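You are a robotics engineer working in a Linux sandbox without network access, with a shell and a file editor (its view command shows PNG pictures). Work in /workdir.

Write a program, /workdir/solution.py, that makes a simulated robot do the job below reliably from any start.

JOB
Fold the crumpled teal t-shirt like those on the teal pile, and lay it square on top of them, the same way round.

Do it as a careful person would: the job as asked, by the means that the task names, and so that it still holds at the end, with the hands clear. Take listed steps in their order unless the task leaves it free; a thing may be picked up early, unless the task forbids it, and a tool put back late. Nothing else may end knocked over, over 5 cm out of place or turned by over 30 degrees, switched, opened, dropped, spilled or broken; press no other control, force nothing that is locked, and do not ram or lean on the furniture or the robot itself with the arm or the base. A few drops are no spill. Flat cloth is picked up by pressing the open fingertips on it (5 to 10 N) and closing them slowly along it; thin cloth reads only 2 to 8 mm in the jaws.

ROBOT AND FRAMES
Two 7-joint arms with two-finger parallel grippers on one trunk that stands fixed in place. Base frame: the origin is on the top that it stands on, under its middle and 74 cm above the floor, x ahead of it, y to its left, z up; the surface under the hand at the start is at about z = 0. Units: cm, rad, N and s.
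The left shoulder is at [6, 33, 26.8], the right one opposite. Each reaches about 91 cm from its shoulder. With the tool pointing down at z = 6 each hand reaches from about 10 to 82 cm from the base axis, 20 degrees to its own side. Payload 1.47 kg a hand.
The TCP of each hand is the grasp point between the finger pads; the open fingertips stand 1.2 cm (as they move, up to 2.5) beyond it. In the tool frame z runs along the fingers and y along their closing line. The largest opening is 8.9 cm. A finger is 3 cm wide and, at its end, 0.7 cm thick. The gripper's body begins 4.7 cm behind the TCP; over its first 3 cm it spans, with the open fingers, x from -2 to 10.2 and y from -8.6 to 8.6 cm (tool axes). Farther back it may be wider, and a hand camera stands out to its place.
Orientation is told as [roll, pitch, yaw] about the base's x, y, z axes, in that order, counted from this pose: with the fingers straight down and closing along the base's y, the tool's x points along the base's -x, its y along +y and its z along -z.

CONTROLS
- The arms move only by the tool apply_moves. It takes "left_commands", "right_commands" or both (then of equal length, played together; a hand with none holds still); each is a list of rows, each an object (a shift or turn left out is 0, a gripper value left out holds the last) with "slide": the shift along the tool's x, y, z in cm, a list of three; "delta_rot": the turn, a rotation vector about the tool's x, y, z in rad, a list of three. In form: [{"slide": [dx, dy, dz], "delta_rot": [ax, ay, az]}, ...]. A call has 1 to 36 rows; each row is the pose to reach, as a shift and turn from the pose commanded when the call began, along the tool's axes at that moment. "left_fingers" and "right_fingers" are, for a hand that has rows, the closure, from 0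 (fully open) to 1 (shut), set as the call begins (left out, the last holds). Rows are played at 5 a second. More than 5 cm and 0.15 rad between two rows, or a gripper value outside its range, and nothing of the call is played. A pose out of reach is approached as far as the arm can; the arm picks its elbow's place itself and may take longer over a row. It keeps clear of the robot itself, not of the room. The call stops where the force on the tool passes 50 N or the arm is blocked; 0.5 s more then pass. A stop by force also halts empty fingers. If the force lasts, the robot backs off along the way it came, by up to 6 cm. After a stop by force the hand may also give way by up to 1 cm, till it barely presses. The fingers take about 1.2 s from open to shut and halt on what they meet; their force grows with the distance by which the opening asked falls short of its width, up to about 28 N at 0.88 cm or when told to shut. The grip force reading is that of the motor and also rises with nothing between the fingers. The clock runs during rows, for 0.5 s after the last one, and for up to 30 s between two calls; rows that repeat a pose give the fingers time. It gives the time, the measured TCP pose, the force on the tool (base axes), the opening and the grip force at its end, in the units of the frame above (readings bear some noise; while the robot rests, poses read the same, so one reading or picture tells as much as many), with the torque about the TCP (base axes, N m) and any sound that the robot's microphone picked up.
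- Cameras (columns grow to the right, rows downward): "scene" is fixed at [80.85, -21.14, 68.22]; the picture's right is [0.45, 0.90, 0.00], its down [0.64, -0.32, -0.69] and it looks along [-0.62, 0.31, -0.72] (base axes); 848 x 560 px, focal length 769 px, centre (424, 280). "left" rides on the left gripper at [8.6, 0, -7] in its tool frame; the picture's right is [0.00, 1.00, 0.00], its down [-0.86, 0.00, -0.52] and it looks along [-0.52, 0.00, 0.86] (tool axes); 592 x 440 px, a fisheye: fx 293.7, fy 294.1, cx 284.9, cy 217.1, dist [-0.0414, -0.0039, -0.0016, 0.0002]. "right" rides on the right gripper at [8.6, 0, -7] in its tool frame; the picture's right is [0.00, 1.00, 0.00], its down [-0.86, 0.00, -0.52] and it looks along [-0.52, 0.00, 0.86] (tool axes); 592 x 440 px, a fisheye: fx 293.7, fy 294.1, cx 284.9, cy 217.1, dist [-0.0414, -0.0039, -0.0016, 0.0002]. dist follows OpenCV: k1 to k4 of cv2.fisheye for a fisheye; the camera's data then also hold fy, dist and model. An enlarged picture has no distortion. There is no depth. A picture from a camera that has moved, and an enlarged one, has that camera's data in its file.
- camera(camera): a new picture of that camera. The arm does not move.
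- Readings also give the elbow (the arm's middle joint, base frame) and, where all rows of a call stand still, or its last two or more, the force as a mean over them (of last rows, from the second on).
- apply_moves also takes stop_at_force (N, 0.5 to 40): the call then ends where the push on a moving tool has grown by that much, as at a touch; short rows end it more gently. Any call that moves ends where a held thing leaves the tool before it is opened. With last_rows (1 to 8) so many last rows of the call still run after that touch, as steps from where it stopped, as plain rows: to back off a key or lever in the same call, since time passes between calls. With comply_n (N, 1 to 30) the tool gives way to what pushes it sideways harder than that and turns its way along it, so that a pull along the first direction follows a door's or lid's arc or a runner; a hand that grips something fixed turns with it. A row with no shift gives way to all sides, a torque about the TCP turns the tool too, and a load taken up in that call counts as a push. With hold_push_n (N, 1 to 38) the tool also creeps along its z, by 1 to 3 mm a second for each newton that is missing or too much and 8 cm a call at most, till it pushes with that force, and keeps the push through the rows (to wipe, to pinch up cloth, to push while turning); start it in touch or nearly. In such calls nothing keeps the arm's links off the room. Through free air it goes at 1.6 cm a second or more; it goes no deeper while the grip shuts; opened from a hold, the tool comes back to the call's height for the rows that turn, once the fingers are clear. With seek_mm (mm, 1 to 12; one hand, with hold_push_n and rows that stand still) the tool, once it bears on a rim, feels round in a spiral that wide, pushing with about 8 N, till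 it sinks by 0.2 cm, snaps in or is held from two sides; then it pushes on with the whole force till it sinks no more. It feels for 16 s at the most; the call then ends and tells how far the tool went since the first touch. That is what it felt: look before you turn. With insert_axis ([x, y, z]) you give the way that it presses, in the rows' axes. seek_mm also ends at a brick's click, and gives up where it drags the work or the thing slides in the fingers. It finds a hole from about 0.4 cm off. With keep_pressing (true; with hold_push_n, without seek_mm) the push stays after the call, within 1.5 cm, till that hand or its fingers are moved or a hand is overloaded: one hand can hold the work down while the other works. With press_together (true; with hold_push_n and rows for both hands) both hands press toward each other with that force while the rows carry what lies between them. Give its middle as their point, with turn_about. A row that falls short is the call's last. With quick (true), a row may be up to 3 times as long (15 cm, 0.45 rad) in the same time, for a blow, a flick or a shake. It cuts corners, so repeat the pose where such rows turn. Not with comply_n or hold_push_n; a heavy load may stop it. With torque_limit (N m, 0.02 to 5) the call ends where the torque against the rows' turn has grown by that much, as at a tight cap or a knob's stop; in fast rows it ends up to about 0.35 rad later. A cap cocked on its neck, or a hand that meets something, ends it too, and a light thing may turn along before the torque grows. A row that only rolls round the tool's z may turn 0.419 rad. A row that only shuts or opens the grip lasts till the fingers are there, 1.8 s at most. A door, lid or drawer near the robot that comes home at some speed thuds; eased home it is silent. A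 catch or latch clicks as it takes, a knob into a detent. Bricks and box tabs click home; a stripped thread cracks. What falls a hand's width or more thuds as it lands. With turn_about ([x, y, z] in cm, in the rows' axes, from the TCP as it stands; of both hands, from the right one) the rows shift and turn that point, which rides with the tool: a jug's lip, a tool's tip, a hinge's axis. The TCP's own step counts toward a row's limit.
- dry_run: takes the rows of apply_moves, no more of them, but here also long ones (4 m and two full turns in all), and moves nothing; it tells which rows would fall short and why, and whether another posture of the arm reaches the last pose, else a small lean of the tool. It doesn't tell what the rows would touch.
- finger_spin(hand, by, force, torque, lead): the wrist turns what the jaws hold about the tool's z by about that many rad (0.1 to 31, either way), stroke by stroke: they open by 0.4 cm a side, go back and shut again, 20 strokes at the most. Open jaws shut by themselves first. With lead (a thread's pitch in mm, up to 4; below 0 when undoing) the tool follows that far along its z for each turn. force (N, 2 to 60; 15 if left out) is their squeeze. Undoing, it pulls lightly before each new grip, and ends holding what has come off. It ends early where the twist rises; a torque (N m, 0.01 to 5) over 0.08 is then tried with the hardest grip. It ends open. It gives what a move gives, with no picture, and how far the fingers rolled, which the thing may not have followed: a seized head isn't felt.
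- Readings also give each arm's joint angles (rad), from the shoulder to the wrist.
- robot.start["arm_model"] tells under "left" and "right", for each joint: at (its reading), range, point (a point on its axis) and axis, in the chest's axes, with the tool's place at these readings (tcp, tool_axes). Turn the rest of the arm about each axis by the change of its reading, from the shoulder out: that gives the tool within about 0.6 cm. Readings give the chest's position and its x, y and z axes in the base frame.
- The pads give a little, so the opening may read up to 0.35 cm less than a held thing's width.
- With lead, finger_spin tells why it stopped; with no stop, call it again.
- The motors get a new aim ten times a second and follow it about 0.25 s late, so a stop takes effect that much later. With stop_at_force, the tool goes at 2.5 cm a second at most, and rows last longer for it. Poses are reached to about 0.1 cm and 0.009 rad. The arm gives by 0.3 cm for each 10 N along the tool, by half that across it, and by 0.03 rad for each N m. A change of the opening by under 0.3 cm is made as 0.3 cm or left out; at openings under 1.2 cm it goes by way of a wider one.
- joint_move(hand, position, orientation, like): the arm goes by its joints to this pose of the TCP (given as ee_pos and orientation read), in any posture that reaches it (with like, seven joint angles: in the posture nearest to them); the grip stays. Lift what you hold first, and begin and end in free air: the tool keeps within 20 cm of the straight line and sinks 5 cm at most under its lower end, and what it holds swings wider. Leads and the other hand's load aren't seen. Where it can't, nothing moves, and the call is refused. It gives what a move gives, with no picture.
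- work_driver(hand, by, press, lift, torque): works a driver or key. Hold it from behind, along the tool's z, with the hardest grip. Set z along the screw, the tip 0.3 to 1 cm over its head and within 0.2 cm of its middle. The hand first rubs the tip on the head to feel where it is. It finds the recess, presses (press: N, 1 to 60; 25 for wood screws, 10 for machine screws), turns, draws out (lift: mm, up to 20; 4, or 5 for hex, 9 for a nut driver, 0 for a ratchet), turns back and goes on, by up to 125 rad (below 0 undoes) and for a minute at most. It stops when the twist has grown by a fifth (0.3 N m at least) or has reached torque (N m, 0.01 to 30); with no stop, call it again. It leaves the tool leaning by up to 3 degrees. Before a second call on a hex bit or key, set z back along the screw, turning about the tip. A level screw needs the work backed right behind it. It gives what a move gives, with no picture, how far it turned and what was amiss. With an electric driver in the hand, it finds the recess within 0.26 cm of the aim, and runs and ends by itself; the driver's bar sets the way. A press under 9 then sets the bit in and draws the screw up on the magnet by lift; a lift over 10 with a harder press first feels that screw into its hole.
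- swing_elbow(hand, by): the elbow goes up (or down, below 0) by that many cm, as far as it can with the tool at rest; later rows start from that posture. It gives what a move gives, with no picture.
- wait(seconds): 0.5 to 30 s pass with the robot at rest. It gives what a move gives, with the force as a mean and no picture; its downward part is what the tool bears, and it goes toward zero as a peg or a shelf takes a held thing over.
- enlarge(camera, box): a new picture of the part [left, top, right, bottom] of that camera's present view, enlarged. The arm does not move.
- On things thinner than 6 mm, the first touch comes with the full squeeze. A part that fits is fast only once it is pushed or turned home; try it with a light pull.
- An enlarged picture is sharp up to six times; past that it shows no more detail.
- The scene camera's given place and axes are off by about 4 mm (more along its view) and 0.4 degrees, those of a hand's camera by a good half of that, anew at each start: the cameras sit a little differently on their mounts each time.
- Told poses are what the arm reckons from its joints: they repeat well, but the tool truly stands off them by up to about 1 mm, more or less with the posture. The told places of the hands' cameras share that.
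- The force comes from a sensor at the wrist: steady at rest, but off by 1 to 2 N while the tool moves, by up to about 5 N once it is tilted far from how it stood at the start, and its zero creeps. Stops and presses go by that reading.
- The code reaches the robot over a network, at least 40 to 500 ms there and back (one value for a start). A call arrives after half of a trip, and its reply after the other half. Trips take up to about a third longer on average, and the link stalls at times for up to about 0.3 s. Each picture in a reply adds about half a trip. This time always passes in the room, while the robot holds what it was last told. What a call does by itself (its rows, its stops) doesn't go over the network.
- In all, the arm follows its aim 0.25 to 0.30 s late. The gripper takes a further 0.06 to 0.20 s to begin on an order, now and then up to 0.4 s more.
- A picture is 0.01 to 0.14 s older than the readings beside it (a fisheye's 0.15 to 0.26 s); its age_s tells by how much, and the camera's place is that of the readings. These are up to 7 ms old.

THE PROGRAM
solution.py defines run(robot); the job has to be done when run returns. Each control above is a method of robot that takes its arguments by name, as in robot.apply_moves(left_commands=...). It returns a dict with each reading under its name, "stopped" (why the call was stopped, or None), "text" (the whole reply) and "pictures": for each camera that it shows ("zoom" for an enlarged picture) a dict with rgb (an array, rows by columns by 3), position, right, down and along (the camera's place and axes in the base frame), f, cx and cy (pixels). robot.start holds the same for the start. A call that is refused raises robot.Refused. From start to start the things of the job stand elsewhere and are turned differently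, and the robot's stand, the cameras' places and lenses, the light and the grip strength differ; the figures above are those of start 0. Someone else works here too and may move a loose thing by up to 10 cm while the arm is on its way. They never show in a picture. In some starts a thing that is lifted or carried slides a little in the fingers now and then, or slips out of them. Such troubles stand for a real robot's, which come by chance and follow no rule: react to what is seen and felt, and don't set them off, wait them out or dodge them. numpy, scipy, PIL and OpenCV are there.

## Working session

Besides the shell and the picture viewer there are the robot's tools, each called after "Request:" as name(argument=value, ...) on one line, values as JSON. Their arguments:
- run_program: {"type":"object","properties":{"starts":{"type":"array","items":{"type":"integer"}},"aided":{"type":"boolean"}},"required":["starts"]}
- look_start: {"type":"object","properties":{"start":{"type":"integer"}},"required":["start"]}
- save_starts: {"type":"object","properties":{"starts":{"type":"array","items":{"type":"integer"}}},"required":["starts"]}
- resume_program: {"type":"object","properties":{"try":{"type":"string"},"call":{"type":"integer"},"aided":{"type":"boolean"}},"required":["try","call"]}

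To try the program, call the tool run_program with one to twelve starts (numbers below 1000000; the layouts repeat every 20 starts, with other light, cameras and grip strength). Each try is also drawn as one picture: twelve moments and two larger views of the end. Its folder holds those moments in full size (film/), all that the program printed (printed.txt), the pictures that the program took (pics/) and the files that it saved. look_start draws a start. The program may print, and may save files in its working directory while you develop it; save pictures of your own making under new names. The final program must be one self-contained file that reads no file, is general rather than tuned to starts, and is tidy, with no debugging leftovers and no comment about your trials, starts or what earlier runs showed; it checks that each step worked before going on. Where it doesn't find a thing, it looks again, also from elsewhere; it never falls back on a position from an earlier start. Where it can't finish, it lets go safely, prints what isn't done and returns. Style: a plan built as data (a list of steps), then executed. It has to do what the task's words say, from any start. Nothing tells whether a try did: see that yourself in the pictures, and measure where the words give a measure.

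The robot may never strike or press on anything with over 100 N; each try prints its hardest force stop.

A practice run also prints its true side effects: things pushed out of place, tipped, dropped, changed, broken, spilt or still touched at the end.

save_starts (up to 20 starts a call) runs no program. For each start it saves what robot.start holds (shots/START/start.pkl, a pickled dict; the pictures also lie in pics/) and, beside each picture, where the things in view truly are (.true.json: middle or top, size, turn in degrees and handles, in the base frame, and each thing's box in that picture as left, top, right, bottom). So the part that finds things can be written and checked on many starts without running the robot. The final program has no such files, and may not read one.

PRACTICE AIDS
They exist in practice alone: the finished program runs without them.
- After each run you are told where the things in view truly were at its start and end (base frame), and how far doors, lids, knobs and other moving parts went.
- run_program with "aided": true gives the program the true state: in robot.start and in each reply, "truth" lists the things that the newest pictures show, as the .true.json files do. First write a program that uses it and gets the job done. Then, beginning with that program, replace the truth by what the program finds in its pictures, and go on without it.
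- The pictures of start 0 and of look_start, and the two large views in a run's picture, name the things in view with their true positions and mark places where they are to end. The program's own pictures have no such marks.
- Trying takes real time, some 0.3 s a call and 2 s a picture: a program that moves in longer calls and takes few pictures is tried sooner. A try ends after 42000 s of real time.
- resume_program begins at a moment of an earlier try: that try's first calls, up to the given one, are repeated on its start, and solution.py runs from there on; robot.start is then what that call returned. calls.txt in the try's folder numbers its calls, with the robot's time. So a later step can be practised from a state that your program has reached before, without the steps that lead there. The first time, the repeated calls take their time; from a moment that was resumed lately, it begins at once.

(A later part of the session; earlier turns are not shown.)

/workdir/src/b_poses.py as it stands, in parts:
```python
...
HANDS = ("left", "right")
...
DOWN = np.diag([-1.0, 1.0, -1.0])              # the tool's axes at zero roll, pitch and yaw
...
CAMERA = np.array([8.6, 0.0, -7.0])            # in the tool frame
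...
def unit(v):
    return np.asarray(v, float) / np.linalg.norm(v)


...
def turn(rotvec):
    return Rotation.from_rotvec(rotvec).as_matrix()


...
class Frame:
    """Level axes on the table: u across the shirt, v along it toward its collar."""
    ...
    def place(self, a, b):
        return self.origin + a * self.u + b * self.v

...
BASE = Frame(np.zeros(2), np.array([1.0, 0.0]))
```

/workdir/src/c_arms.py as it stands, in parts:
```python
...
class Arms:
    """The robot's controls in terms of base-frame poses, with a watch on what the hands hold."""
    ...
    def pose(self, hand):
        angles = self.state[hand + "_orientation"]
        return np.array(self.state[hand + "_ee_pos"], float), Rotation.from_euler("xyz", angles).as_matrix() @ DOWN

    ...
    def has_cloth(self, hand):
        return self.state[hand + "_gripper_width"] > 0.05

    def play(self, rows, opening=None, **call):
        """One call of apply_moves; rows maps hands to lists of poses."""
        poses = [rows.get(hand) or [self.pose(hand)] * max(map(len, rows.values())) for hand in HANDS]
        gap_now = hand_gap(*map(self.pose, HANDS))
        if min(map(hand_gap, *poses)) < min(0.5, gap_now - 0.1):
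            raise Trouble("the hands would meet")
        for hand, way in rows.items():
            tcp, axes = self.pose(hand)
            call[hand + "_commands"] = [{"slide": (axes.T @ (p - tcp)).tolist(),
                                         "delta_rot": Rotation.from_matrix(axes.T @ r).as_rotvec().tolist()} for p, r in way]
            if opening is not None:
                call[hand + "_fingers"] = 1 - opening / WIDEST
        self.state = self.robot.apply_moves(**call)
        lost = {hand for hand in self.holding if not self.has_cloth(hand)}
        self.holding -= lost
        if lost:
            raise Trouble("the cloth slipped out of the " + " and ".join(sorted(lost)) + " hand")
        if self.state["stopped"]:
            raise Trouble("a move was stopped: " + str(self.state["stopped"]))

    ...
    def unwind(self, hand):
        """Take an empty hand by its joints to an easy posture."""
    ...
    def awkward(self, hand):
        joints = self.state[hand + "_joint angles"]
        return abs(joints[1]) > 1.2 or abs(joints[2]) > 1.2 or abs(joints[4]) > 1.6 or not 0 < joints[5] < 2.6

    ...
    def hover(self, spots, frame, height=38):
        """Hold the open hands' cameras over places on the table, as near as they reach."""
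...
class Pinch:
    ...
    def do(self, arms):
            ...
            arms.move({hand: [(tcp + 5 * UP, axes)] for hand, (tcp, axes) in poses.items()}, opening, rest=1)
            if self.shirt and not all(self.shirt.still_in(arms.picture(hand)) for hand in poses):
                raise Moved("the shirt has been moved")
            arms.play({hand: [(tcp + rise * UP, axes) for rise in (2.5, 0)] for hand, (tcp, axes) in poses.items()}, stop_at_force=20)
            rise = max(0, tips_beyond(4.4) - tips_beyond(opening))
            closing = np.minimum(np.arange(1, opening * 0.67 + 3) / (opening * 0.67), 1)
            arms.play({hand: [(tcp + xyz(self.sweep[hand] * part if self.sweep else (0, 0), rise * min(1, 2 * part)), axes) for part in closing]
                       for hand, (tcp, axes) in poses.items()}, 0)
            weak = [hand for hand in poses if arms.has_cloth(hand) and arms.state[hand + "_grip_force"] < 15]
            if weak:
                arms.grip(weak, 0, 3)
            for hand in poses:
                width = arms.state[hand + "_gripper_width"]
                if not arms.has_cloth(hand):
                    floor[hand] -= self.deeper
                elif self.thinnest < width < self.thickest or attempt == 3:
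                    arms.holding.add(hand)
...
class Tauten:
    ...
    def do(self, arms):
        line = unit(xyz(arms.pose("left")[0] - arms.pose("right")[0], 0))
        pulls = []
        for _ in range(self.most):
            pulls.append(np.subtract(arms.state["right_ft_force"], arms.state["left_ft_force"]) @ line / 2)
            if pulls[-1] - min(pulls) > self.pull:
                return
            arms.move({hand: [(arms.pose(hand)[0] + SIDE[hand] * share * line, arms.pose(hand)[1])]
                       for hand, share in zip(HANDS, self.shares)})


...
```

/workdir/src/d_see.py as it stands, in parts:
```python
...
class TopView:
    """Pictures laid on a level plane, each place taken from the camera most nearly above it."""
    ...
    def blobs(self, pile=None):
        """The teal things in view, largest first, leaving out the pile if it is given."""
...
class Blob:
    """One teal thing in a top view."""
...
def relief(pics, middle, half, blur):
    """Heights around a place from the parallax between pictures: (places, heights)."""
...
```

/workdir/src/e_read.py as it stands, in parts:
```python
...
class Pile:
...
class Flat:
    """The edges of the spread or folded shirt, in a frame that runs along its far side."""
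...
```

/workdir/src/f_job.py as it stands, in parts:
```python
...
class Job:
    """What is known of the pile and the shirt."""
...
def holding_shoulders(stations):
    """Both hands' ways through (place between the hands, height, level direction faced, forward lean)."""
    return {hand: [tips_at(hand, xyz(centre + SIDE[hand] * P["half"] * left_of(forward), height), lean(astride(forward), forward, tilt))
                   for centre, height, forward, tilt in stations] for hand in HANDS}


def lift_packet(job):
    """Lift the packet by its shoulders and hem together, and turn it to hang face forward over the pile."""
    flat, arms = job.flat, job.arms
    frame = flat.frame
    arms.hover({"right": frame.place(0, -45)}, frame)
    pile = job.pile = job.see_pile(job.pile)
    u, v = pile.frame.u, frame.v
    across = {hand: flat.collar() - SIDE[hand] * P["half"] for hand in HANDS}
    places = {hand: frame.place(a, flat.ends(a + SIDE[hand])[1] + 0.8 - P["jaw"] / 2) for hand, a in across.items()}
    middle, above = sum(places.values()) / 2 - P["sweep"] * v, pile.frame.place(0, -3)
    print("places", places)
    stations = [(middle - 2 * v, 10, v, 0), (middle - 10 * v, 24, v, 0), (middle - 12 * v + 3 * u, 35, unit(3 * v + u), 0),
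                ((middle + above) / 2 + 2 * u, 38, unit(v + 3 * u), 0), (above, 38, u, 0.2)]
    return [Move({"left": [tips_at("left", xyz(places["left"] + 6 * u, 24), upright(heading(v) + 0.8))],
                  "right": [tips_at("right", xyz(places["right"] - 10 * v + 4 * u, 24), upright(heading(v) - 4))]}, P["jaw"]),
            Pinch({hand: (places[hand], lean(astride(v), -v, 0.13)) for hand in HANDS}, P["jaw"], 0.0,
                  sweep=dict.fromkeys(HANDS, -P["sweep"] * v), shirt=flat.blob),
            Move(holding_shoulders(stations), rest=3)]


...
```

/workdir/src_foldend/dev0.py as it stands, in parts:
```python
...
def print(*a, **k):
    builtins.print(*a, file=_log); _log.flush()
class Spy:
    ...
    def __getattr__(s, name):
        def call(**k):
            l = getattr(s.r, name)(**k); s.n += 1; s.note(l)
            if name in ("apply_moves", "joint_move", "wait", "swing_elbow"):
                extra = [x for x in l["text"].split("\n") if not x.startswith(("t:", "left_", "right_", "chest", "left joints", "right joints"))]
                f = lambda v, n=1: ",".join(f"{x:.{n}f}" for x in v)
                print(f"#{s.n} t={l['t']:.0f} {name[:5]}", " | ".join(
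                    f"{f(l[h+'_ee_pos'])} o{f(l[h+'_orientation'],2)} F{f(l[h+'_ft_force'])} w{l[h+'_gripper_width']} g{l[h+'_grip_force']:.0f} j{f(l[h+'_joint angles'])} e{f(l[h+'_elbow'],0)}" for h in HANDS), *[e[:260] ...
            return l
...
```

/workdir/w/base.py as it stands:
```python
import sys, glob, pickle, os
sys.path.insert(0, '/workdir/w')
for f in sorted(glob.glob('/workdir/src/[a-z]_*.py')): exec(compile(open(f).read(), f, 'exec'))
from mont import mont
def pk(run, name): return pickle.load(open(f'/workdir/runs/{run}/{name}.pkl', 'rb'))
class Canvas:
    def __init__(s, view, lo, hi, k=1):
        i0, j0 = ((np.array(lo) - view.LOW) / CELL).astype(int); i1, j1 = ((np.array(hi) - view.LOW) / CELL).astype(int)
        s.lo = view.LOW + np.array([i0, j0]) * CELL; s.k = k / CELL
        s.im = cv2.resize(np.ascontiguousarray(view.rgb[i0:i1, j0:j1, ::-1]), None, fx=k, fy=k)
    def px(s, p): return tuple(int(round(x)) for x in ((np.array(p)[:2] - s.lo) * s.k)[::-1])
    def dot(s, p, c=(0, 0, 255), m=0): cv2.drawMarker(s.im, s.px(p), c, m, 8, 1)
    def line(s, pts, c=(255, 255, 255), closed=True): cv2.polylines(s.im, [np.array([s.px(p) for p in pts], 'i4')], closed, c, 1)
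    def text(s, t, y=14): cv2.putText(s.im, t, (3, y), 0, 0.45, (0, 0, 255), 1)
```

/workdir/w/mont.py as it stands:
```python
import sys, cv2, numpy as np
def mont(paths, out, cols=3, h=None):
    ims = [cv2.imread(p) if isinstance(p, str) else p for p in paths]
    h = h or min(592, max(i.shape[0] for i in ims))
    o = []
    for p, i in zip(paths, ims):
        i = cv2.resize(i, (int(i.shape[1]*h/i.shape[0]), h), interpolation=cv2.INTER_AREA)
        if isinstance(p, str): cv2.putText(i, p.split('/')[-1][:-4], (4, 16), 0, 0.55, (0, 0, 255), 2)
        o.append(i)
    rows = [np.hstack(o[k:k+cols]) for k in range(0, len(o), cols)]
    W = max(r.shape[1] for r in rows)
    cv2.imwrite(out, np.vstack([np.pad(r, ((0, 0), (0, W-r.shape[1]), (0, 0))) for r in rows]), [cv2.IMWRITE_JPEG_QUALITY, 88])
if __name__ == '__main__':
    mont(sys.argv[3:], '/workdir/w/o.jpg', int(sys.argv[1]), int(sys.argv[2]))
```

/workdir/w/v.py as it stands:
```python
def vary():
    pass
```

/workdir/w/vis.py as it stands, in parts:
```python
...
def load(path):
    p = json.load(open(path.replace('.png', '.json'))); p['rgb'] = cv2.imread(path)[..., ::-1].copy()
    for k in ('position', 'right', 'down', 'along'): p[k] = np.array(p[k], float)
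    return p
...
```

View /workdir/w/o.jpg

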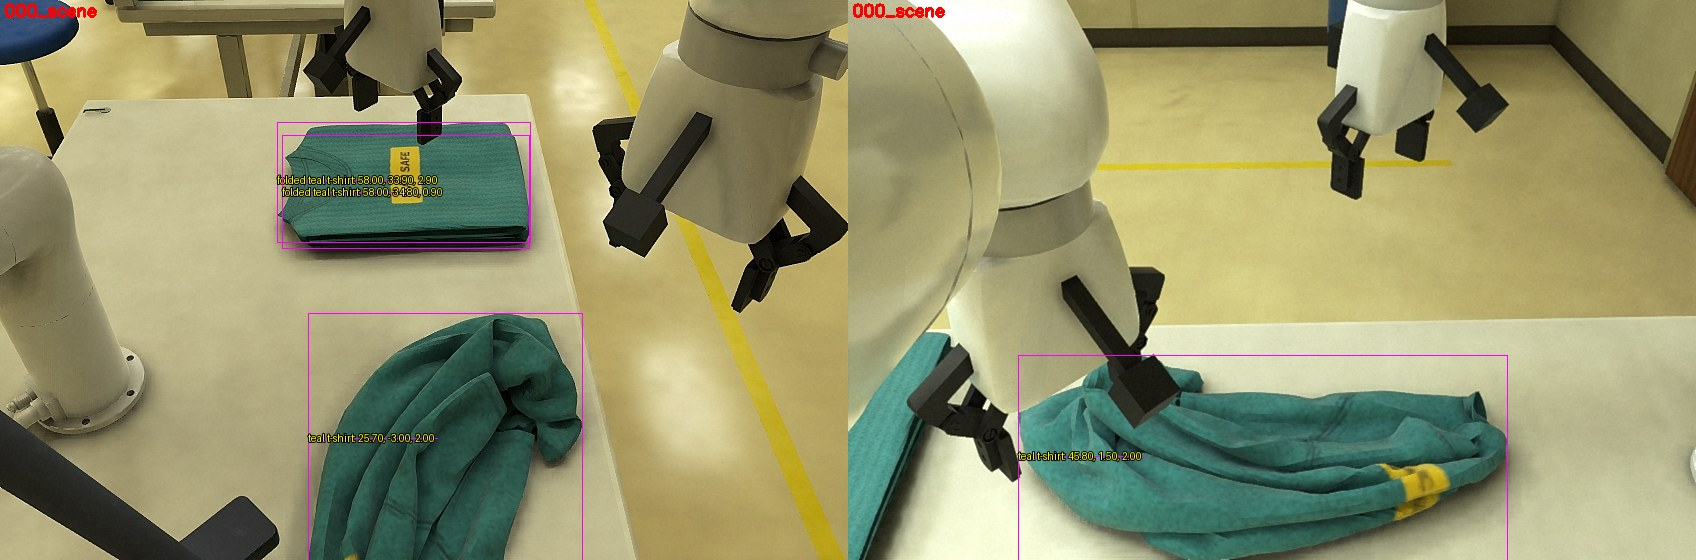

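```bash
cd /workdir; cat mk.sh; cp w/e.py w/e_main.py; cat > w/e.py <<'E'
def rel(arms, ways):
    call = {}
    for hand, way in ways.items():
        tcp, axes = arms.pose(hand)
        call[hand + "_commands"] = [{"slide": (axes.T @ (p - tcp)).tolist(), "delta_rot": Rotation.from_matrix(axes.T @ r).as_rotvec().tolist()} for p, r in way]
    return call
def run(robot):
    np.set_printoptions(precision=2, suppress=True, legacy="1.25")
    arms = Arms(robot)
    for hand in HANDS: arms.unwind(hand)
    u, v = BASE.u, BASE.v
    for c in ((37, 45), (47, 45)):
      for tilt in (0.55, 0.2):
        c = np.array(c, float)
        st = [(np.array([45, 5.]), 38, unit(v + 3 * u), 0), (c, 38, u, 0.2), (c + 15 * u, 30, u, 0.3), (c - 3 * u, 15, u, tilt), (c - 12.5 * u, 7, u, tilt)]
        t = time.time()
        r = robot.dry_run(**rel(arms, holding_shoulders(st)))
        print(c, tilt, time.time() - t, {k: x for k, x in r.items() if k != "pictures"})
E
sh mk.sh
```

```text
cd /workdir; cat src/[a-z]_*.py src/dev0.py w/v.py w/e.py > solution.py; python3 -m pyflakes solution.py 2>/dev/null; python3 -c "import ast;ast.parse(open('solution.py').read())"
```

Request:
run_program(starts=[0], aided=true)

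```text
start 0: the program ran to its end; ended at 5 s after 6 calls; force stops 0; side effects: none; picture: runs/034_start0/film.png
truly, at the start (base frame, cm): teal t-shirt middle [47.2, 4.0, 2.0], its own corners (two of the hem, then the upper outer ends) [[60.3, 6.1, 0.2], [56.1, 9.0, 0.2], [55.6, 5.8, 0.5], [50.9, 10.1, 6.8]], the middle of its top edge [44.0, -20.5, 0.8], 26% lying open; folded teal t-shirt middle [47.0, 45.0, 2.9], turned 91.0 degrees; folded teal t-shirt middle [46.4, 45.7, 0.9], turned 89.0 degrees
truly, at the end (base frame, cm): teal t-shirt middle [47.2, 4.0, 2.0], its own corners (two of the hem, then the upper outer ends) [[60.3, 6.1, 0.2], [56.1, 9.0, 0.2], [55.6, 5.8, 0.5], [50.9, 10.1, 6.8]], the middle of its top edge [44.0, -20.5, 0.8], 26% lying open; folded teal t-shirt middle [47.0, 45.0, 2.9], turned 91.0 degrees; folded teal t-shirt middle [46.4, 45.7, 0.9], turned 89.0 degrees
```

```bash
cd /workdir; cat runs/034_start0/log.txt | cut -c1-1200
```

```text
[37. 45.] 0.55 3.5151422023773193 {'stopped': None, 'text': 'right hand would fall short: row 2, 3, 4, 5 (row 2: joint 7 at its end (1 is at the shoulder); short by 0.4 cm and 0.035 rad; no clear posture reaches the last pose from here; it does with the tool turned by [0.314, 0.367, 0.192] rad about the base axes)', 'right hand would fall short': 'row 2, 3, 4, 5 (row 2: joint 7 at its end (1 is at the shoulder); short by 0.4 cm and 0.035 rad; no clear posture reaches the last pose from here; it does with the tool turned by [0.314, 0.367, 0.192] rad about the base axes)', 'truth': [{'name': 'teal t-shirt', 'centre': [47.2, 4.0, 2.0], 'corners': [[39.0, -19.0, 2.1], [48.1, -24.1, 0.8], [59.2, 25.9, 0.7], [51.1, 24.6, 1.9]], 'top_z': 8.9, 'own_corners': [[60.3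, 6.1, 0.2], [56.1, 9.0, 0.2], [55.6, 5.8, 0.5], [50.9, 10.1, 6.8]], 'lies_open': 0.26, 'neck': [44.0, -20.5, 0.8]}, {'name': 'folded teal t-shirt', 'centre': [47.0, 45.0, 2.9], 'size': [28.6, 37.2, 2.0], 'yaw': 91.0, 'tilt': 0, 'foot_top_z': [2.0, 3.9]}, {'name': 'folded teal t-shirt', 'centre': [46.4, 45.7, 0.9], 'size': [28.6, 37.2, 2.0], 'yaw': 89.0, 'tilt': 0, 'foot_top_z': [-0.4, 2.2]}]}
[37. 45.] 0.2 1.658498764038086 {'stopped': None, 'text': 'right hand would fall short: row 2, 3, 4, 5 (row 2: joint 7 at its end (1 is at the shoulder); short by 0.4 cm and 0.035 rad; another posture of the arm reaches the last pose)', 'right hand would fall short': 'row 2, 3, 4, 5 (row 2: joint 7 at its end (1 is at the shoulder); short by 0.4 cm and 0.035 rad; another posture of the arm reaches the last pose)', 'truth': [{'name': 'teal t-shirt', 'centre': [47.2, 4.0, 2.0], 'corners': [[39.0, -19.0, 2.1], [48.1, -24.1, 0.8], [59.2, 25.9, 0.7], [51.1, 24.6, 1.9]], 'top_z': 8.9, 'own_corners': [[60.3, 6.1, 0.2], [56.1, 9.0, 0.2], [55.6, 5.8, 0.5], [50.9, 10.1, 6.8]], 'lies_open': 0.26, 'neck': [44.0, -20.5, 0.8]}, {'name': 'folded teal t-shirt', 'centre': [47.0, 45.0, 2.9], 'size': [28.6, 37.2, 2.0], 'yaw': 91.0, 'tilt': 0, 'foot_top_z': [2.0, 3.9]}, {'name': 'folded teal t-shirt', 'centre': [46.4, 45.7, 0.9], 'size': [28.6, 37.2, 2.0], 'yaw': 89.0, 'tilt': 0, 'foot_top_z': [-0.4, 2.2]}]}
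[47. 45.] 0.55 1.6839241981506348 {'stopped': None, 'text': 'right hand would fall short: row 2, 3, 5 (row 2: the arm is stretched; short by 28.6 cm and 4.328 rad; another posture of the arm reaches the last pose)', 'right hand would fall short': 'row 2, 3, 5 (row 2: the arm is stretched; short by 28.6 cm and 4.328 rad; another posture of the arm reaches the last pose)', 'truth': [{'name': 'teal t-shirt', 'centre': [47.2, 4.0, 2.0], 'corners': [[39.0, -19.0, 2.1], [48.1, -24.1, 0.8], [59.2, 25.9, 0.7], [51.1, 24.6, 1.9]], 'top_z': 8.9, 'own_corners': [[60.3, 6.1, 0.2], [56.1, 9.0, 0.2], [55.6, 5.8, 0.5], [50.9, 10.1, 6.8]], 'lies_open': 0.26, 'neck': [44.0, -20.5, 0.8]}, {'name': 'folded teal t-shirt', 'centre': [47.0, 45.0, 2.9], 'size': [28.6, 37.2, 2.0], 'yaw': 91.0, 'tilt': 0, 'foot_top_z': [2.0, 3.9]}, {'name': 'folded teal t-shirt', 'centre': [46.4, 45.7, 0.9], 'size': [28.6, 37.2, 2.0], 'yaw': 89.0, 'tilt': 0, 'foot_top_z': [-0.4, 2.2]}]}
[47. 45.] 0.2 1.2756774425506592 {'stopped': None, 'text': 'right hand would fall short: row 2, 3, 4, 5 (row 2: the arm is stretched; short by 28.6 cm and 4.328 rad; another posture of the arm reaches the last pose)', 'right hand would fall short': 'row 2, 3, 4, 5 (row 2: the arm is stretched; short by 28.6 cm and 4.328 rad; another posture of the arm reaches the last pose)', 'truth': [{'name': 'teal t-shirt', 'centre': [47.2, 4.0, 2.0], 'corners': [[39.0, -19.0, 2.1], [48.1, -24.1, 0.8], [59.2, 25.9, 0.7], [51.1, 24.6, 1.9]], 'top_z': 8.9, 'own_corners': [[60.3, 6.1, 0.2], [56.1, 9.0, 0.2], [55.6, 5.8, 0.5], [50.9, 10.1, 6.8]], 'lies_open': 0.26, 'neck': [44.0, -20.5, 0.8]}, {'name': 'folded teal t-shirt', 'centre': [47.0, 45.0, 2.9], 'size': [28.6, 37.2, 2.0], 'yaw': 91.0, 'tilt': 0, 'foot_top_z': [2.0, 3.9]}, {'name': 'folded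 teal t-shirt', 'centre': [46.4, 45.7, 0.9], 'size': [28.6, 37.2, 2.0], 'yaw': 89.0, 'tilt': 0, 'foot_top_z': [-0.4, 2.2]}]}
```

```bash
cd /workdir; cat > w/kin.py <<'E'
exec(open('/workdir/w/base.py').read())
import re
from scipy.optimize import least_squares
AM=pickle.load(open('/workdir/shots/0/start.pkl','rb'))['arm_model']; CH=np.array([0,0,26.8])
def fk(hand,q):
    m=AM[hand]; R=np.eye(3); t=np.zeros(3); pts=[]; axs=[]
    for p,a,q0,qi in zip(np.array(m['point']),np.array(m['axis']),m['at'],q):
        pts.append(R@p+t+CH); axs.append(R@a); r=turn(unit(a)*(qi-q0)); t=t+R@(p-r@p); R=R@r
    return R@np.array(m['tcp'])+t+CH, R@np.array(m['tool_axes']).T, np.array(pts), np.array(axs)
def skel(hand,q):
    tcp,R,p,a=fk(hand,q); w=p[4]; e=p[3]; d=a[4]*np.sign(a[4]@(w-e)); e2=w-d*((w-e)@d); f=p[6]; w2=f+R[:,2]*((w-f)@R[:,2])
    return dict(col=(p[0]*[1,1,0],p[0]),up=(p[0],p[2]),el=(p[2],e),el2=(e,e2),fore=(e2,w),wr=(w,w2),hand=(w2,tcp-6*R[:,2]),cam=(tcp-10*R[:,2],tcp+R@CAMERA))
S=np.linspace(0,1,15)[:,None]
def gap(ql,qr,n=1):
    A,B=skel('left',ql),skel('right',qr); o=[]
    for i,(a,b) in A.items():
        for j,(c,d) in B.items():
            o.append((round(np.linalg.norm((a+(b-a)*S)[:,None]-(c+(d-c)*S),axis=2).min(),1),i,j))
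    return sorted(o)[:n]
def solve(hand,tcp,R,q0,elbow=None):
    def res(q):
        t,r,p,_=fk(hand,q); return np.r_[t-tcp,30*Rotation.from_matrix(r@R.T).as_rotvec(),0.3*(p[3]-elbow) if elbow is not None else [],2*(q-q0)]
    return least_squares(res,q0).x
def ik(hand,tcp,R,q):
    q=np.array(q,float); lo,hi=np.array(AM[hand]['range']).T
    for _ in range(25):
        t,r,p,a=fk(hand,q); e=np.r_[tcp-t,20*Rotation.from_matrix(R@r.T).as_rotvec()]
        if np.linalg.norm(e)<0.05: break
        J=np.r_[np.cross(a,t-p).T,20*a.T]; d=J.T@np.linalg.solve(J@J.T+4*np.eye(6),e); q=np.clip(q+d*min(1,0.2/abs(d).max()),lo,hi)
    return q,np.linalg.norm(e)
def parse(l):
    o=[]
    for h,m in zip(HANDS,re.findall(r'(\S+) o(\S+) F\S+ w\S+ g\S+ j(\S+) e(\S+)',l)):
        p,an,q,e=[np.array(eval(x),float) for x in m]; o.append(solve(h,p,Rotation.from_euler('xyz',an).as_matrix()@DOWN,q,e))
    return o
if __name__=='__main__':
    for f in sorted(glob.glob('/workdir/runs/0[23]*/log.txt')):
        for l in open(f):
            if 'meet the other' in l:
                print(f[14:-8],l[:5],[(float(d),a,b) for d,a,b in gap(*parse(l),3)],re.findall(r'short by (\S+)',l))
E
python3 w/kin.py | tail -n 50 | cut -c1-170
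```

```text
Traceback (most recent call last):
  File "/workdir/w/kin.py", line 40, in <module>
    print(f[14:-8],l[:5],[(float(d),a,b) for d,a,b in gap(*parse(l),3)],re.findall(r'short by (\S+)',l))
                                                      ~~~^^^^^^^^^^^^^
TypeError: gap() missing 1 required positional argument: 'qr'
```

```bash
cd /workdir; sed -i "s/if 'meet the other' in l:/if 'meet the other' in l and len(parse(l))==2:/" w/kin.py; python3 w/kin.py | tail -n 44 | cut -c1-150
```

```text
031_start101 #89 t [(11.9, 'hand', 'up'), (11.9, 'wr', 'up'), (15.9, 'hand', 'col')] ['2.4']
031_start101 #90 t [(9.8, 'hand', 'up'), (9.8, 'wr', 'up'), (10.7, 'hand', 'col')] ['3.7']
031_start101 #91 t [(9.9, 'hand', 'up'), (9.9, 'wr', 'up'), (10.6, 'hand', 'col')] ['1.7']
031_start101 #92 t [(9.8, 'hand', 'up'), (9.8, 'wr', 'up'), (10.6, 'hand', 'col')] ['3.6']
031_start103 #117  [(10.4, 'hand', 'fore'), (10.4, 'wr', 'fore'), (13.0, 'cam', 'hand')] ['3.3']
031_start104 #118  [(9.0, 'hand', 'fore'), (9.0, 'wr', 'fore'), (13.0, 'cam', 'hand')] ['2.3']
031_start104 #119  [(8.2, 'hand', 'fore'), (8.2, 'wr', 'fore'), (13.0, 'cam', 'hand')] ['1.1']
031_start104 #120  [(8.8, 'hand', 'fore'), (8.8, 'wr', 'fore'), (13.0, 'cam', 'hand')] ['1.9']
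031_start104 #121  [(9.1, 'hand', 'fore'), (9.1, 'wr', 'fore'), (13.1, 'cam', 'hand')] ['3.9']
031_start106 #110  [(9.9, 'hand', 'fore'), (9.9, 'wr', 'fore'), (12.9, 'cam', 'hand')] ['2.5']
031_start106 #111  [(8.8, 'hand', 'fore'), (8.8, 'wr', 'fore'), (12.8, 'cam', 'hand')] ['1.7']
031_start106 #112  [(9.4, 'hand', 'fore'), (9.4, 'wr', 'fore'), (12.9, 'cam', 'hand')] ['1.3']
031_start106 #113  [(10.0, 'hand', 'fore'), (10.0, 'wr', 'fore'), (13.1, 'cam', 'hand')] ['3.4']
031_start108 #119  [(8.7, 'hand', 'fore'), (8.7, 'wr', 'fore'), (13.1, 'cam', 'hand')] ['1.1']
031_start108 #120  [(8.6, 'hand', 'fore'), (8.6, 'wr', 'fore'), (13.0, 'cam', 'hand')] ['1.7']
031_start108 #124  [(12.1, 'col', 'wr'), (12.1, 'up', 'wr'), (12.5, 'col', 'fore')] ['1.7', '2.7']
031_start108 #125  [(12.1, 'col', 'wr'), (12.1, 'up', 'wr'), (12.5, 'col', 'fore')] ['1.0', '2.0']
031_start111 #118  [(9.1, 'hand', 'fore'), (9.1, 'wr', 'fore'), (12.9, 'cam', 'hand')] ['1.4']
031_start111 #119  [(8.8, 'hand', 'fore'), (8.8, 'wr', 'fore'), (12.9, 'cam', 'hand')] ['2.1']
031_start111 #120  [(9.0, 'hand', 'fore'), (9.0, 'wr', 'fore'), (13.1, 'cam', 'hand')] ['1.5']
031_start111 #121  [(9.5, 'hand', 'fore'), (9.5, 'wr', 'fore'), (13.2, 'cam', 'hand')] ['3.8']
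031_start112 #115  [(8.8, 'hand', 'fore'), (8.8, 'wr', 'fore'), (12.8, 'cam', 'hand')] ['1.3']
031_start112 #116  [(9.0, 'hand', 'fore'), (9.0, 'wr', 'fore'), (12.9, 'cam', 'hand')] ['1.9']
031_start112 #120  [(12.5, 'col', 'wr'), (12.5, 'up', 'wr'), (12.9, 'col', 'fore')] ['0.9', '1.9']
031_start112 #121  [(12.5, 'col', 'wr'), (12.5, 'up', 'wr'), (12.9, 'col', 'fore')] ['0.9', '1.9']
031_start112 #122  [(12.5, 'col', 'wr'), (12.5, 'up', 'wr'), (12.9, 'col', 'fore')] ['1.0', '1.3']
031_start118 #117  [(9.1, 'hand', 'fore'), (9.1, 'wr', 'fore'), (13.0, 'cam', 'hand')] ['1.6']
031_start118 #118  [(9.0, 'hand', 'fore'), (9.0, 'wr', 'fore'), (13.0, 'cam', 'hand')] ['1.1']
031_start118 #119  [(9.6, 'hand', 'fore'), (9.6, 'wr', 'fore'), (13.1, 'cam', 'hand')] ['3.4']
031_start119 #118  [(10.3, 'hand', 'fore'), (10.3, 'wr', 'fore'), (13.1, 'cam', 'hand')] ['3.4']
```

```bash
cd /workdir; cp w/e_main.py w/e.py; cat > w/fake.py <<'E'
"""kinematic stand-in for the robot: plays plans offline and reports the arms' gap and joint limits"""
__name__='fake'
exec(open('/workdir/w/kin.py').read())
class Fake:
    def __init__(s,q,verbose=False):
        s.q=dict(zip(HANDS,q)); s.w=dict.fromkeys(HANDS,8.9); s.start=s.state(); s.reset(); s.verbose=verbose; s.n=0
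    def reset(s): s.worst=(99,); s.res=0; s.lo={h:np.full(7,9.) for h in HANDS}; s.hi={h:np.full(7,-9.) for h in HANDS}
    def state(s):
        d=dict(stopped=None,text='',t=0)
        for h in HANDS:
            t,r,p,_=fk(h,s.q[h]); d.update({h+'_ee_pos':t,h+'_orientation':Rotation.from_matrix(r@DOWN.T).as_euler('xyz'),h+'_gripper_width':max(s.w[h],0.36),h+'_grip_force':25,h+'_joint angles':s.q[h],h+'_elbow':p[3],h+'_ft_force':[0,0,0]})
        return d
    def show(s,g):
        if s.verbose:
            d=s.state(); f=lambda v,n=1:",".join(f"{x:.{n}f}" for x in v)
            print('  ',' | '.join(f"{f(d[h+'_ee_pos'],0)} o{f(d[h+'_orientation'])} j{f(s.q[h])} e{f(d[h+'_elbow'],0)}" for h in HANDS),*g)
    def apply_moves(s,**k):
        st={h:fk(h,s.q[h])[:2] for h in HANDS}; n=len(k.get('left_commands') or k['right_commands']); w=(99,)
        for i in range(n):
            for h in HANDS:
                if h+'_commands' in k:
                    c=k[h+'_commands'][i]; t,r=st[h]; s.q[h],e=ik(h,t+r@c['slide'],r@turn(c['delta_rot']),s.q[h]); s.res=max(s.res,e)
                    s.lo[h]=np.minimum(s.lo[h],s.q[h]); s.hi[h]=np.maximum(s.hi[h],s.q[h])
                    if h+'_fingers' in k: s.w[h]=8.9*(1-k[h+'_fingers'])
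            w=min(w,gap(s.q['left'],s.q['right'])[0])
        s.worst=min(s.worst,w); s.show(w); return s.state()
    def joint_move(s,hand,position,orientation,like):
        s.q[hand],e=ik(hand,np.array(position),Rotation.from_euler('xyz',orientation).as_matrix()@DOWN,like); s.show(()); return s.state()
    def camera(s,camera): return {'pictures':{camera:None}}
    def report(s):
        return 'gap %s res %.1f'%(' '.join(map(str,s.worst)),s.res)+''.join(' | %s j2 %.1f j4 %.1f j6 %.1f j7 %.1f..%.1f'%(h[0],s.lo[h][1],s.hi[h][3],s.lo[h][5],s.lo[h][6],s.hi[h][6]) for h in HANDS)
Blob.still_in=lambda s,p:True
Job.see_pile=lambda s,p:(s.arms.hover({'left':p.frame.place(5,4)},p.frame),p)[1]
LAY = {1: (42, 35), 4: (47, 50), 7: (47, 35), 8: (42, 50), 16: (42, 50), 19: (42, 50), 11: (42, 45), 12: (37, 45), 18: (47, 50)}
def at(run,step,look,verbose=False):
    log=open(f'/workdir/runs/{run}/log.txt').read().split('\n'); i=log.index('== '+step)
    l=[x for x in log[:i] if x.startswith('#')][-1]
    job=Job(Fake(parse(l),verbose)); c=np.array(LAY.get(int(run.split('start')[1])%20,(47,45)),float)
    job.pile=Pile(Frame(c,BASE.u),35,27.8,3.8); job.bench=Frame(np.array([43.5,min(c[1]-19.4,32)]),BASE.u); job.width=28
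    ps=pickle.load(open(sorted(glob.glob(f'/workdir/runs/{run}/look*.pkl'))[look],'rb'))
    job.flat=Flat(TopView(ps,0.6).blobs(job.pile)[0],job.bench); return job
E
cat > w/t5.py <<'E'
exec(open('/workdir/w/fake.py').read())
for r in ('031_start100','031_start112'):
    job=at(r,'lift_packet',5,True)
    for f in (lift_packet,lay_down_packet):
        job.arms.robot.reset(); job.arms.run(f(job)); print(r,f.__name__,job.arms.robot.report())
E
python3 w/t5.py
```

```text
   42,23,38 o0.0,0.3,1.6 j0.8,-0.5,-0.6,2.0,0.1,1.4,-1.3 e2,42,55 | 59,-28,38 o0.0,0.3,-1.6 j0.6,0.3,-0.9,1.4,0.6,1.6,-1.8 e17,-30,54 23.5 cam cam
   52,55,38 o-0.0,0.3,1.6 j0.2,0.5,-1.2,1.2,0.7,2.0,-2.4 e23,35,51 | 59,-28,38 o0.0,0.3,-1.6 j0.6,0.3,-0.9,1.4,0.6,1.6,-1.8 e17,-30,54 46.4 cam cam
places {'left': array([31.94194304, 18.01874593]), 'right': array([53.34328678, 17.98220667])}
   38,18,26 o-0.0,0.0,2.4 j2.0,1.3,-2.2,2.2,0.9,1.8,-1.2 e-1,6,39 | 57,8,26 o0.0,0.0,-2.4 j1.0,0.8,-0.7,0.9,0.5,1.5,-0.2 e21,-14,45 13.7 cam hand
   32,18,7 o0.1,-0.0,3.1 j2.2,1.6,-1.8,2.8,1.5,1.7,-0.5 e-8,7,28 | 53,18,7 o0.1,0.1,3.1 j1.3,1.2,-0.8,0.9,0.6,1.3,0.7 e18,-7,35 10.6 hand fore
   32,18,2 o0.1,-0.0,3.1 j2.2,1.6,-1.6,2.8,1.7,1.7,-0.5 e-8,7,27 | 53,18,2 o0.1,0.1,3.1 j1.3,1.2,-0.8,0.9,0.6,1.2,0.7 e19,-7,33 10.6 hand fore
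   32,15,3 o0.1,-0.0,3.1 j2.3,1.6,-1.6,2.7,1.7,1.7,-0.4 e-9,7,27 | 53,15,3 o0.1,0.1,3.1 j1.3,1.1,-0.8,1.2,0.6,1.1,0.6 e16,-7,36 9.4 hand fore
   47,53,40 o-0.2,-0.0,1.6 j1.9,0.3,-2.5,1.8,0.3,1.4,-2.2 e8,28,56 | 46,30,40 o-0.5,-0.4,1.6 j1.6,0.9,-1.2,0.9,0.8,1.1,2.4 e10,-9,44 8.5 hand fore
031_start100 lift_packet gap 8.5 hand fore res 0.0 | l j2 -0.5 j4 2.8 j6 1.4 j7 -2.4..-0.1 | r j2 -0.3 j4 1.9 j6 1.1 j7 -1.8..2.4
   65,56,36 o-0.4,-0.0,1.6 j2.0,-0.3,-2.3,1.5,-0.1,1.0,-1.9 e15,42,54 | 63,33,34 o-1.2,-0.7,1.9 j1.4,1.3,-1.2,0.8,1.0,0.2,2.5 e17,-6,33 16.7 cam hand
   34,54,9 o-0.5,0.2,1.8 j2.4,0.3,-3.1,2.8,1.2,0.4,-3.1 e5,31,56 | 33,34,9 o-0.6,-0.0,1.6 j1.9,1.3,-1.2,1.0,0.7,1.1,2.7 e2,-4,32 12.3 up fore
   34,54,9 o-0.5,0.2,1.8 j2.4,0.3,-3.1,2.8,1.2,0.4,-3.1 e5,31,56 | 33,34,9 o-0.6,-0.0,1.6 j1.9,1.3,-1.2,1.0,0.7,1.1,2.7 e2,-4,32 12.3 up fore
   32,54,21 o-0.5,0.2,1.8 j2.1,0.7,-3.0,2.8,0.7,0.8,-2.6 e-1,21,53 | 31,34,21 o-0.6,-0.0,1.6 j1.9,1.2,-1.3,0.9,0.6,1.3,2.6 e2,-5,36 9.2 fore hand
031_start100 lay_down_packet gap 9.2 fore hand res 6.6 | l j2 -0.3 j4 2.9 j6 0.4 j7 -3.1..-1.9 | r j2 0.9 j4 1.1 j6 0.2 j7 2.3..2.7
   42,23,38 o0.0,0.3,1.6 j0.1,-0.4,-0.1,2.0,0.3,1.5,-1.5 e-0,34,56 | 60,-28,38 o0.0,0.3,-1.5 j0.6,0.4,-0.9,1.3,0.6,1.7,-1.8 e20,-29,53 23.6 cam cam
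   42,55,38 o-0.0,0.3,1.6 j-0.1,-0.0,-0.6,1.6,0.3,1.8,-2.3 e10,36,56 | 60,-28,38 o0.0,0.3,-1.5 j0.6,0.4,-0.9,1.3,0.6,1.7,-1.8 e20,-29,53 47.8 cam cam
places {'left': array([33.3460107 , 18.75147241]), 'right': array([54.77154314, 18.45589426])}
   39,19,26 o-0.0,0.0,2.4 j0.0,-0.4,0.3,2.3,0.1,1.2,-0.4 e-1,32,56 | 59,8,26 o0.0,0.1,-2.4 j1.1,0.8,-0.8,0.9,0.6,1.5,-0.3 e21,-14,44 13.7 cam hand
   33,19,7 o0.1,-0.0,-3.1 j0.0,-0.3,0.4,2.8,0.5,0.5,0.1 e2,31,56 | 54,19,7 o0.1,0.2,-3.1 j1.3,1.2,-0.9,0.9,0.6,1.2,0.6 e18,-7,34 10.0 hand fore
   33,19,2 o0.1,0.0,-3.1 j0.0,-0.1,0.5,2.9,0.5,0.3,0.1 e9,31,56 | 54,19,2 o0.1,0.2,-3.1 j1.3,1.3,-0.9,0.9,0.6,1.1,0.6 e18,-6,32 10.0 hand fore
   33,15,3 o0.1,0.0,-3.1 j0.1,-0.0,0.5,2.8,0.4,0.3,0.2 e9,30,56 | 55,15,3 o0.1,0.2,-3.1 j1.4,1.2,-0.9,1.2,0.6,1.1,0.5 e16,-6,35 8.8 hand fore
   37,53,40 o-0.2,-0.0,1.6 j0.1,-0.6,-0.5,2.0,-0.2,1.4,-1.9 e-6,36,54 | 36,31,40 o-0.4,-0.3,1.6 j1.8,0.8,-1.3,1.0,0.7,1.3,2.5 e6,-10,46 7.2 hand fore
031_start112 lift_packet gap 7.2 hand fore res 0.0 | l j2 -0.6 j4 2.9 j6 0.3 j7 -2.3..0.6 | r j2 -0.3 j4 1.9 j6 1.1 j7 -1.8..2.5
   55,56,36 o-0.4,-0.0,1.6 j0.2,-0.1,-0.7,1.9,0.1,1.0,-2.1 e7,36,56 | 54,33,35 o-0.8,-0.5,1.7 j1.5,1.1,-1.3,0.9,0.8,0.8,2.4 e12,-6,39 15.8 cam hand
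   23,56,9 o-0.5,0.1,1.6 j-0.3,-0.8,-1.1,3.0,-0.4,0.5,-2.6 e-13,32,50 | 23,34,9 o-0.6,-0.0,1.6 j2.1,1.3,-1.2,1.2,0.7,1.1,2.8 e-4,-6,33 4.6 col wr
   23,56,9 o-0.5,0.1,1.6 j-0.3,-0.8,-1.1,3.0,-0.4,0.5,-2.6 e-13,32,50 | 23,34,9 o-0.6,-0.0,1.6 j2.1,1.3,-1.2,1.2,0.7,1.1,2.8 e-4,-6,33 4.6 col wr
   21,56,21 o-0.5,0.1,1.6 j-0.5,-1.1,-0.8,2.8,-0.3,1.0,-2.4 e-17,25,44 | 21,34,21 o-0.6,-0.0,1.6 j2.1,1.2,-1.3,1.0,0.6,1.3,2.7 e-3,-7,37 5.6 up wr
031_start112 lay_down_packet gap 4.6 col wr res 0.0 | l j2 -1.1 j4 3.0 j6 0.5 j7 -2.6..-2.0 | r j2 0.9 j4 1.2 j6 0.8 j7 2.4..2.8
```

```bash
cd /workdir; cat > w/pr.py <<'E'
exec(open('/workdir/w/base.py').read())
ims=[]
for r in sys.argv[1:]:
    fs=sorted(glob.glob(f'{r}/pile*.pkl'))
    for f in (fs[0],fs[-1]):
        ps=pickle.load(open(f,'rb')); c=np.array([47,45.])
        xy,h=relief(ps,c,24,0.5)
        im=cv2.applyColorMap(np.clip(h*28,0,255).astype('u1'),cv2.COLORMAP_TURBO)
        for k in (-18.6,18.6): cv2.line(im,(0,int((24+k)*8)),(384,int((24+k)*8)),(255,255,255),1)
        for k in (-14.3,14.3): cv2.line(im,(int((24+k)*8),0),(int((24+k)*8),384),(255,255,255),1)
        ims.append(im)
        print(f, [p['position'].round(1) for p in ps]); print(' along',np.median(h[::8,128:256],1).round(1)[4:46].tolist()); print(' across',np.median(h[200:280,::8],0).round(1)[6:43].tolist())
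mont(ims,'/workdir/w/o.jpg',4,384)
E
python3 w/pr.py runs/031_start100 runs/031_start102 | sed 's/0000[0-9]*//g; s/9999[0-9]*//g'; ls runs/031_start100/pics | tail -n 12
```

```text
runs/031_start100/pile009.pkl [array([42.3, 49.3, 47.5]), array([52.3, 49.4, 47.5])]
 along [1.2, 1.7, 2.4, 2.4, 3.0, 2.4, 2.7, 3.2, 3.2, 3.2, 3.2, 3.5, 3.7, 3.7, 3.7, 4.0, 4.0, 3.7, 3.7, 3.7, 3.7, 3.7, 3.5, 3.5, 3.4, 3.4, 3.4, 3.5, 3.4, 3.2, 3.2, 3.5, 3.0, 3.2, 2.7, 3.0, -1.0, -0.8, 2.5, 2.0, 8.0, 1.3]
 across [4.0, 5.5, 4.1, -1.0, 1.6, 4.0, 6.4, 9.0, 11.3, 8.1, 3.5, 3.5, 3.5, 3.4, 3.5, 3.4, 3.4, 3.0, 3.0, 3.2, 3.4, 3.5, 3.5, 3.4, 3.7, 3.5, 3.7, 3.7, 3.7, 3.7, 10.3, 5.4, 1.2, -1.0, 5.5, 2.0, -0.6]
runs/031_start100/pile129.pkl [array([42.1, 49.1, 47.6]), array([52.3, 49.1, 47.6])]
 along [2.7, 4.5, 4.9, 4.4, 4.8, 5.4, 6.3, 6.5, 6.4, 6.0, 6.5, 6.4, 6.5, 6.8, 7.0, 7.1, 7.0, 7.1, 7.4, 7.4, 7.5, 7.5, 7.5, 7.5, 7.5, 7.1, 7.0, 6.5, 6.5, 6.5, 6.5, 6.8, 6.8, 6.5, 6.5, 5.5, 5.8, 3.7, 2.7, 2.2, 10.8, 1.3]
 across [2.0, 4.0, 6.1, 8.0, 10.1, 12.1, 7.4, 7.0, 6.8, 6.5, 6.8, 6.8, 6.5, 6.8, 6.8, 6.9, 6.8, 7.0, 7.0, 7.1, 7.3, 7.5, 7.5, 7.4, 6.8, 6.3, 6.0, 6.4, 6.4, 10.8, 7.0, 10.1, 6.4, 2.7, -1.0, -1.0, 3.9]
runs/031_start102/pile009.pkl [array([42.4, 49.2, 47.5]), array([52.4, 49.3, 47.5])]
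 along [0.4, 1.2, 1.6, 1.6, 2.2, 1.6, 2.2, 2.4, 2.4, 2.4, 2.5, 2.7, 3.0, 3.0, 2.7, 3.0, 3.0, 3.0, 3.0, 3.0, 3.0, 3.0, 3.0, 2.7, 2.7, 3.0, 2.7, 3.0, 2.5, 2.5, 2.4, 2.5, 2.7, 2.4, 2.2, 2.2, 1.6, -0.6, 2.0, 1.3, 0.8, 9.8]
 across [-1.0, 1.2, 3.2, -1.0, 1.0, 3.4, 5.8, 8.3, 11.0, 12.8, 3.0, 3.0, 3.0, 2.7, 2.7, 2.7, 2.7, 2.4, 2.4, 2.4, 2.5, 2.7, 2.7, 3.0, 3.0, 3.0, 3.0, 2.7, 2.4, 3.2, 10.6, 6.1, 1.6, -1.0, 6.8, 2.7, -0.2]
runs/031_start102/pile139.pkl [array([42.4, 49.1, 47.5]), array([52.3, 49.2, 47.6])]
 along [2.0, 3.0, 3.5, 2.5, 3.4, 9.3, 4.4, 5.0, 6.4, 6.0, 6.1, 6.1, 6.0, 5.8, 6.1, 6.0, 6.1, 6.4, 6.5, 6.8, 6.8, 6.8, 6.5, 6.4, 6.5, 6.5, 6.4, 6.1, 6.1, 6.1, 6.0, 5.8, 5.5, 5.8, 5.8, 5.4, 5.8, 9.1, 2.7, 2.0, 11.3, 10.1]
 across [6.1, -1.0, -0.0, 2.4, 4.6, 7.0, 9.1, 11.0, 6.1, 5.5, 5.4, 5.8, 6.1, 6.4, 6.8, 7.0, 6.5, 6.4, 6.1, 6.1, 6.1, 6.4, 6.4, 6.4, 6.4, 6.5, 7.0, 7.1, 7.4, 7.5, 7.5, 7.5, 12.0, 8.3, 4.8, 1.2, -1.0]
130_left.json
130_left.png
131_right.json
131_right.png
136_scene.json
136_scene.png
142_scene.json
142_scene.png
149_left.json
149_left.png
152_left.json
152_left.png
```

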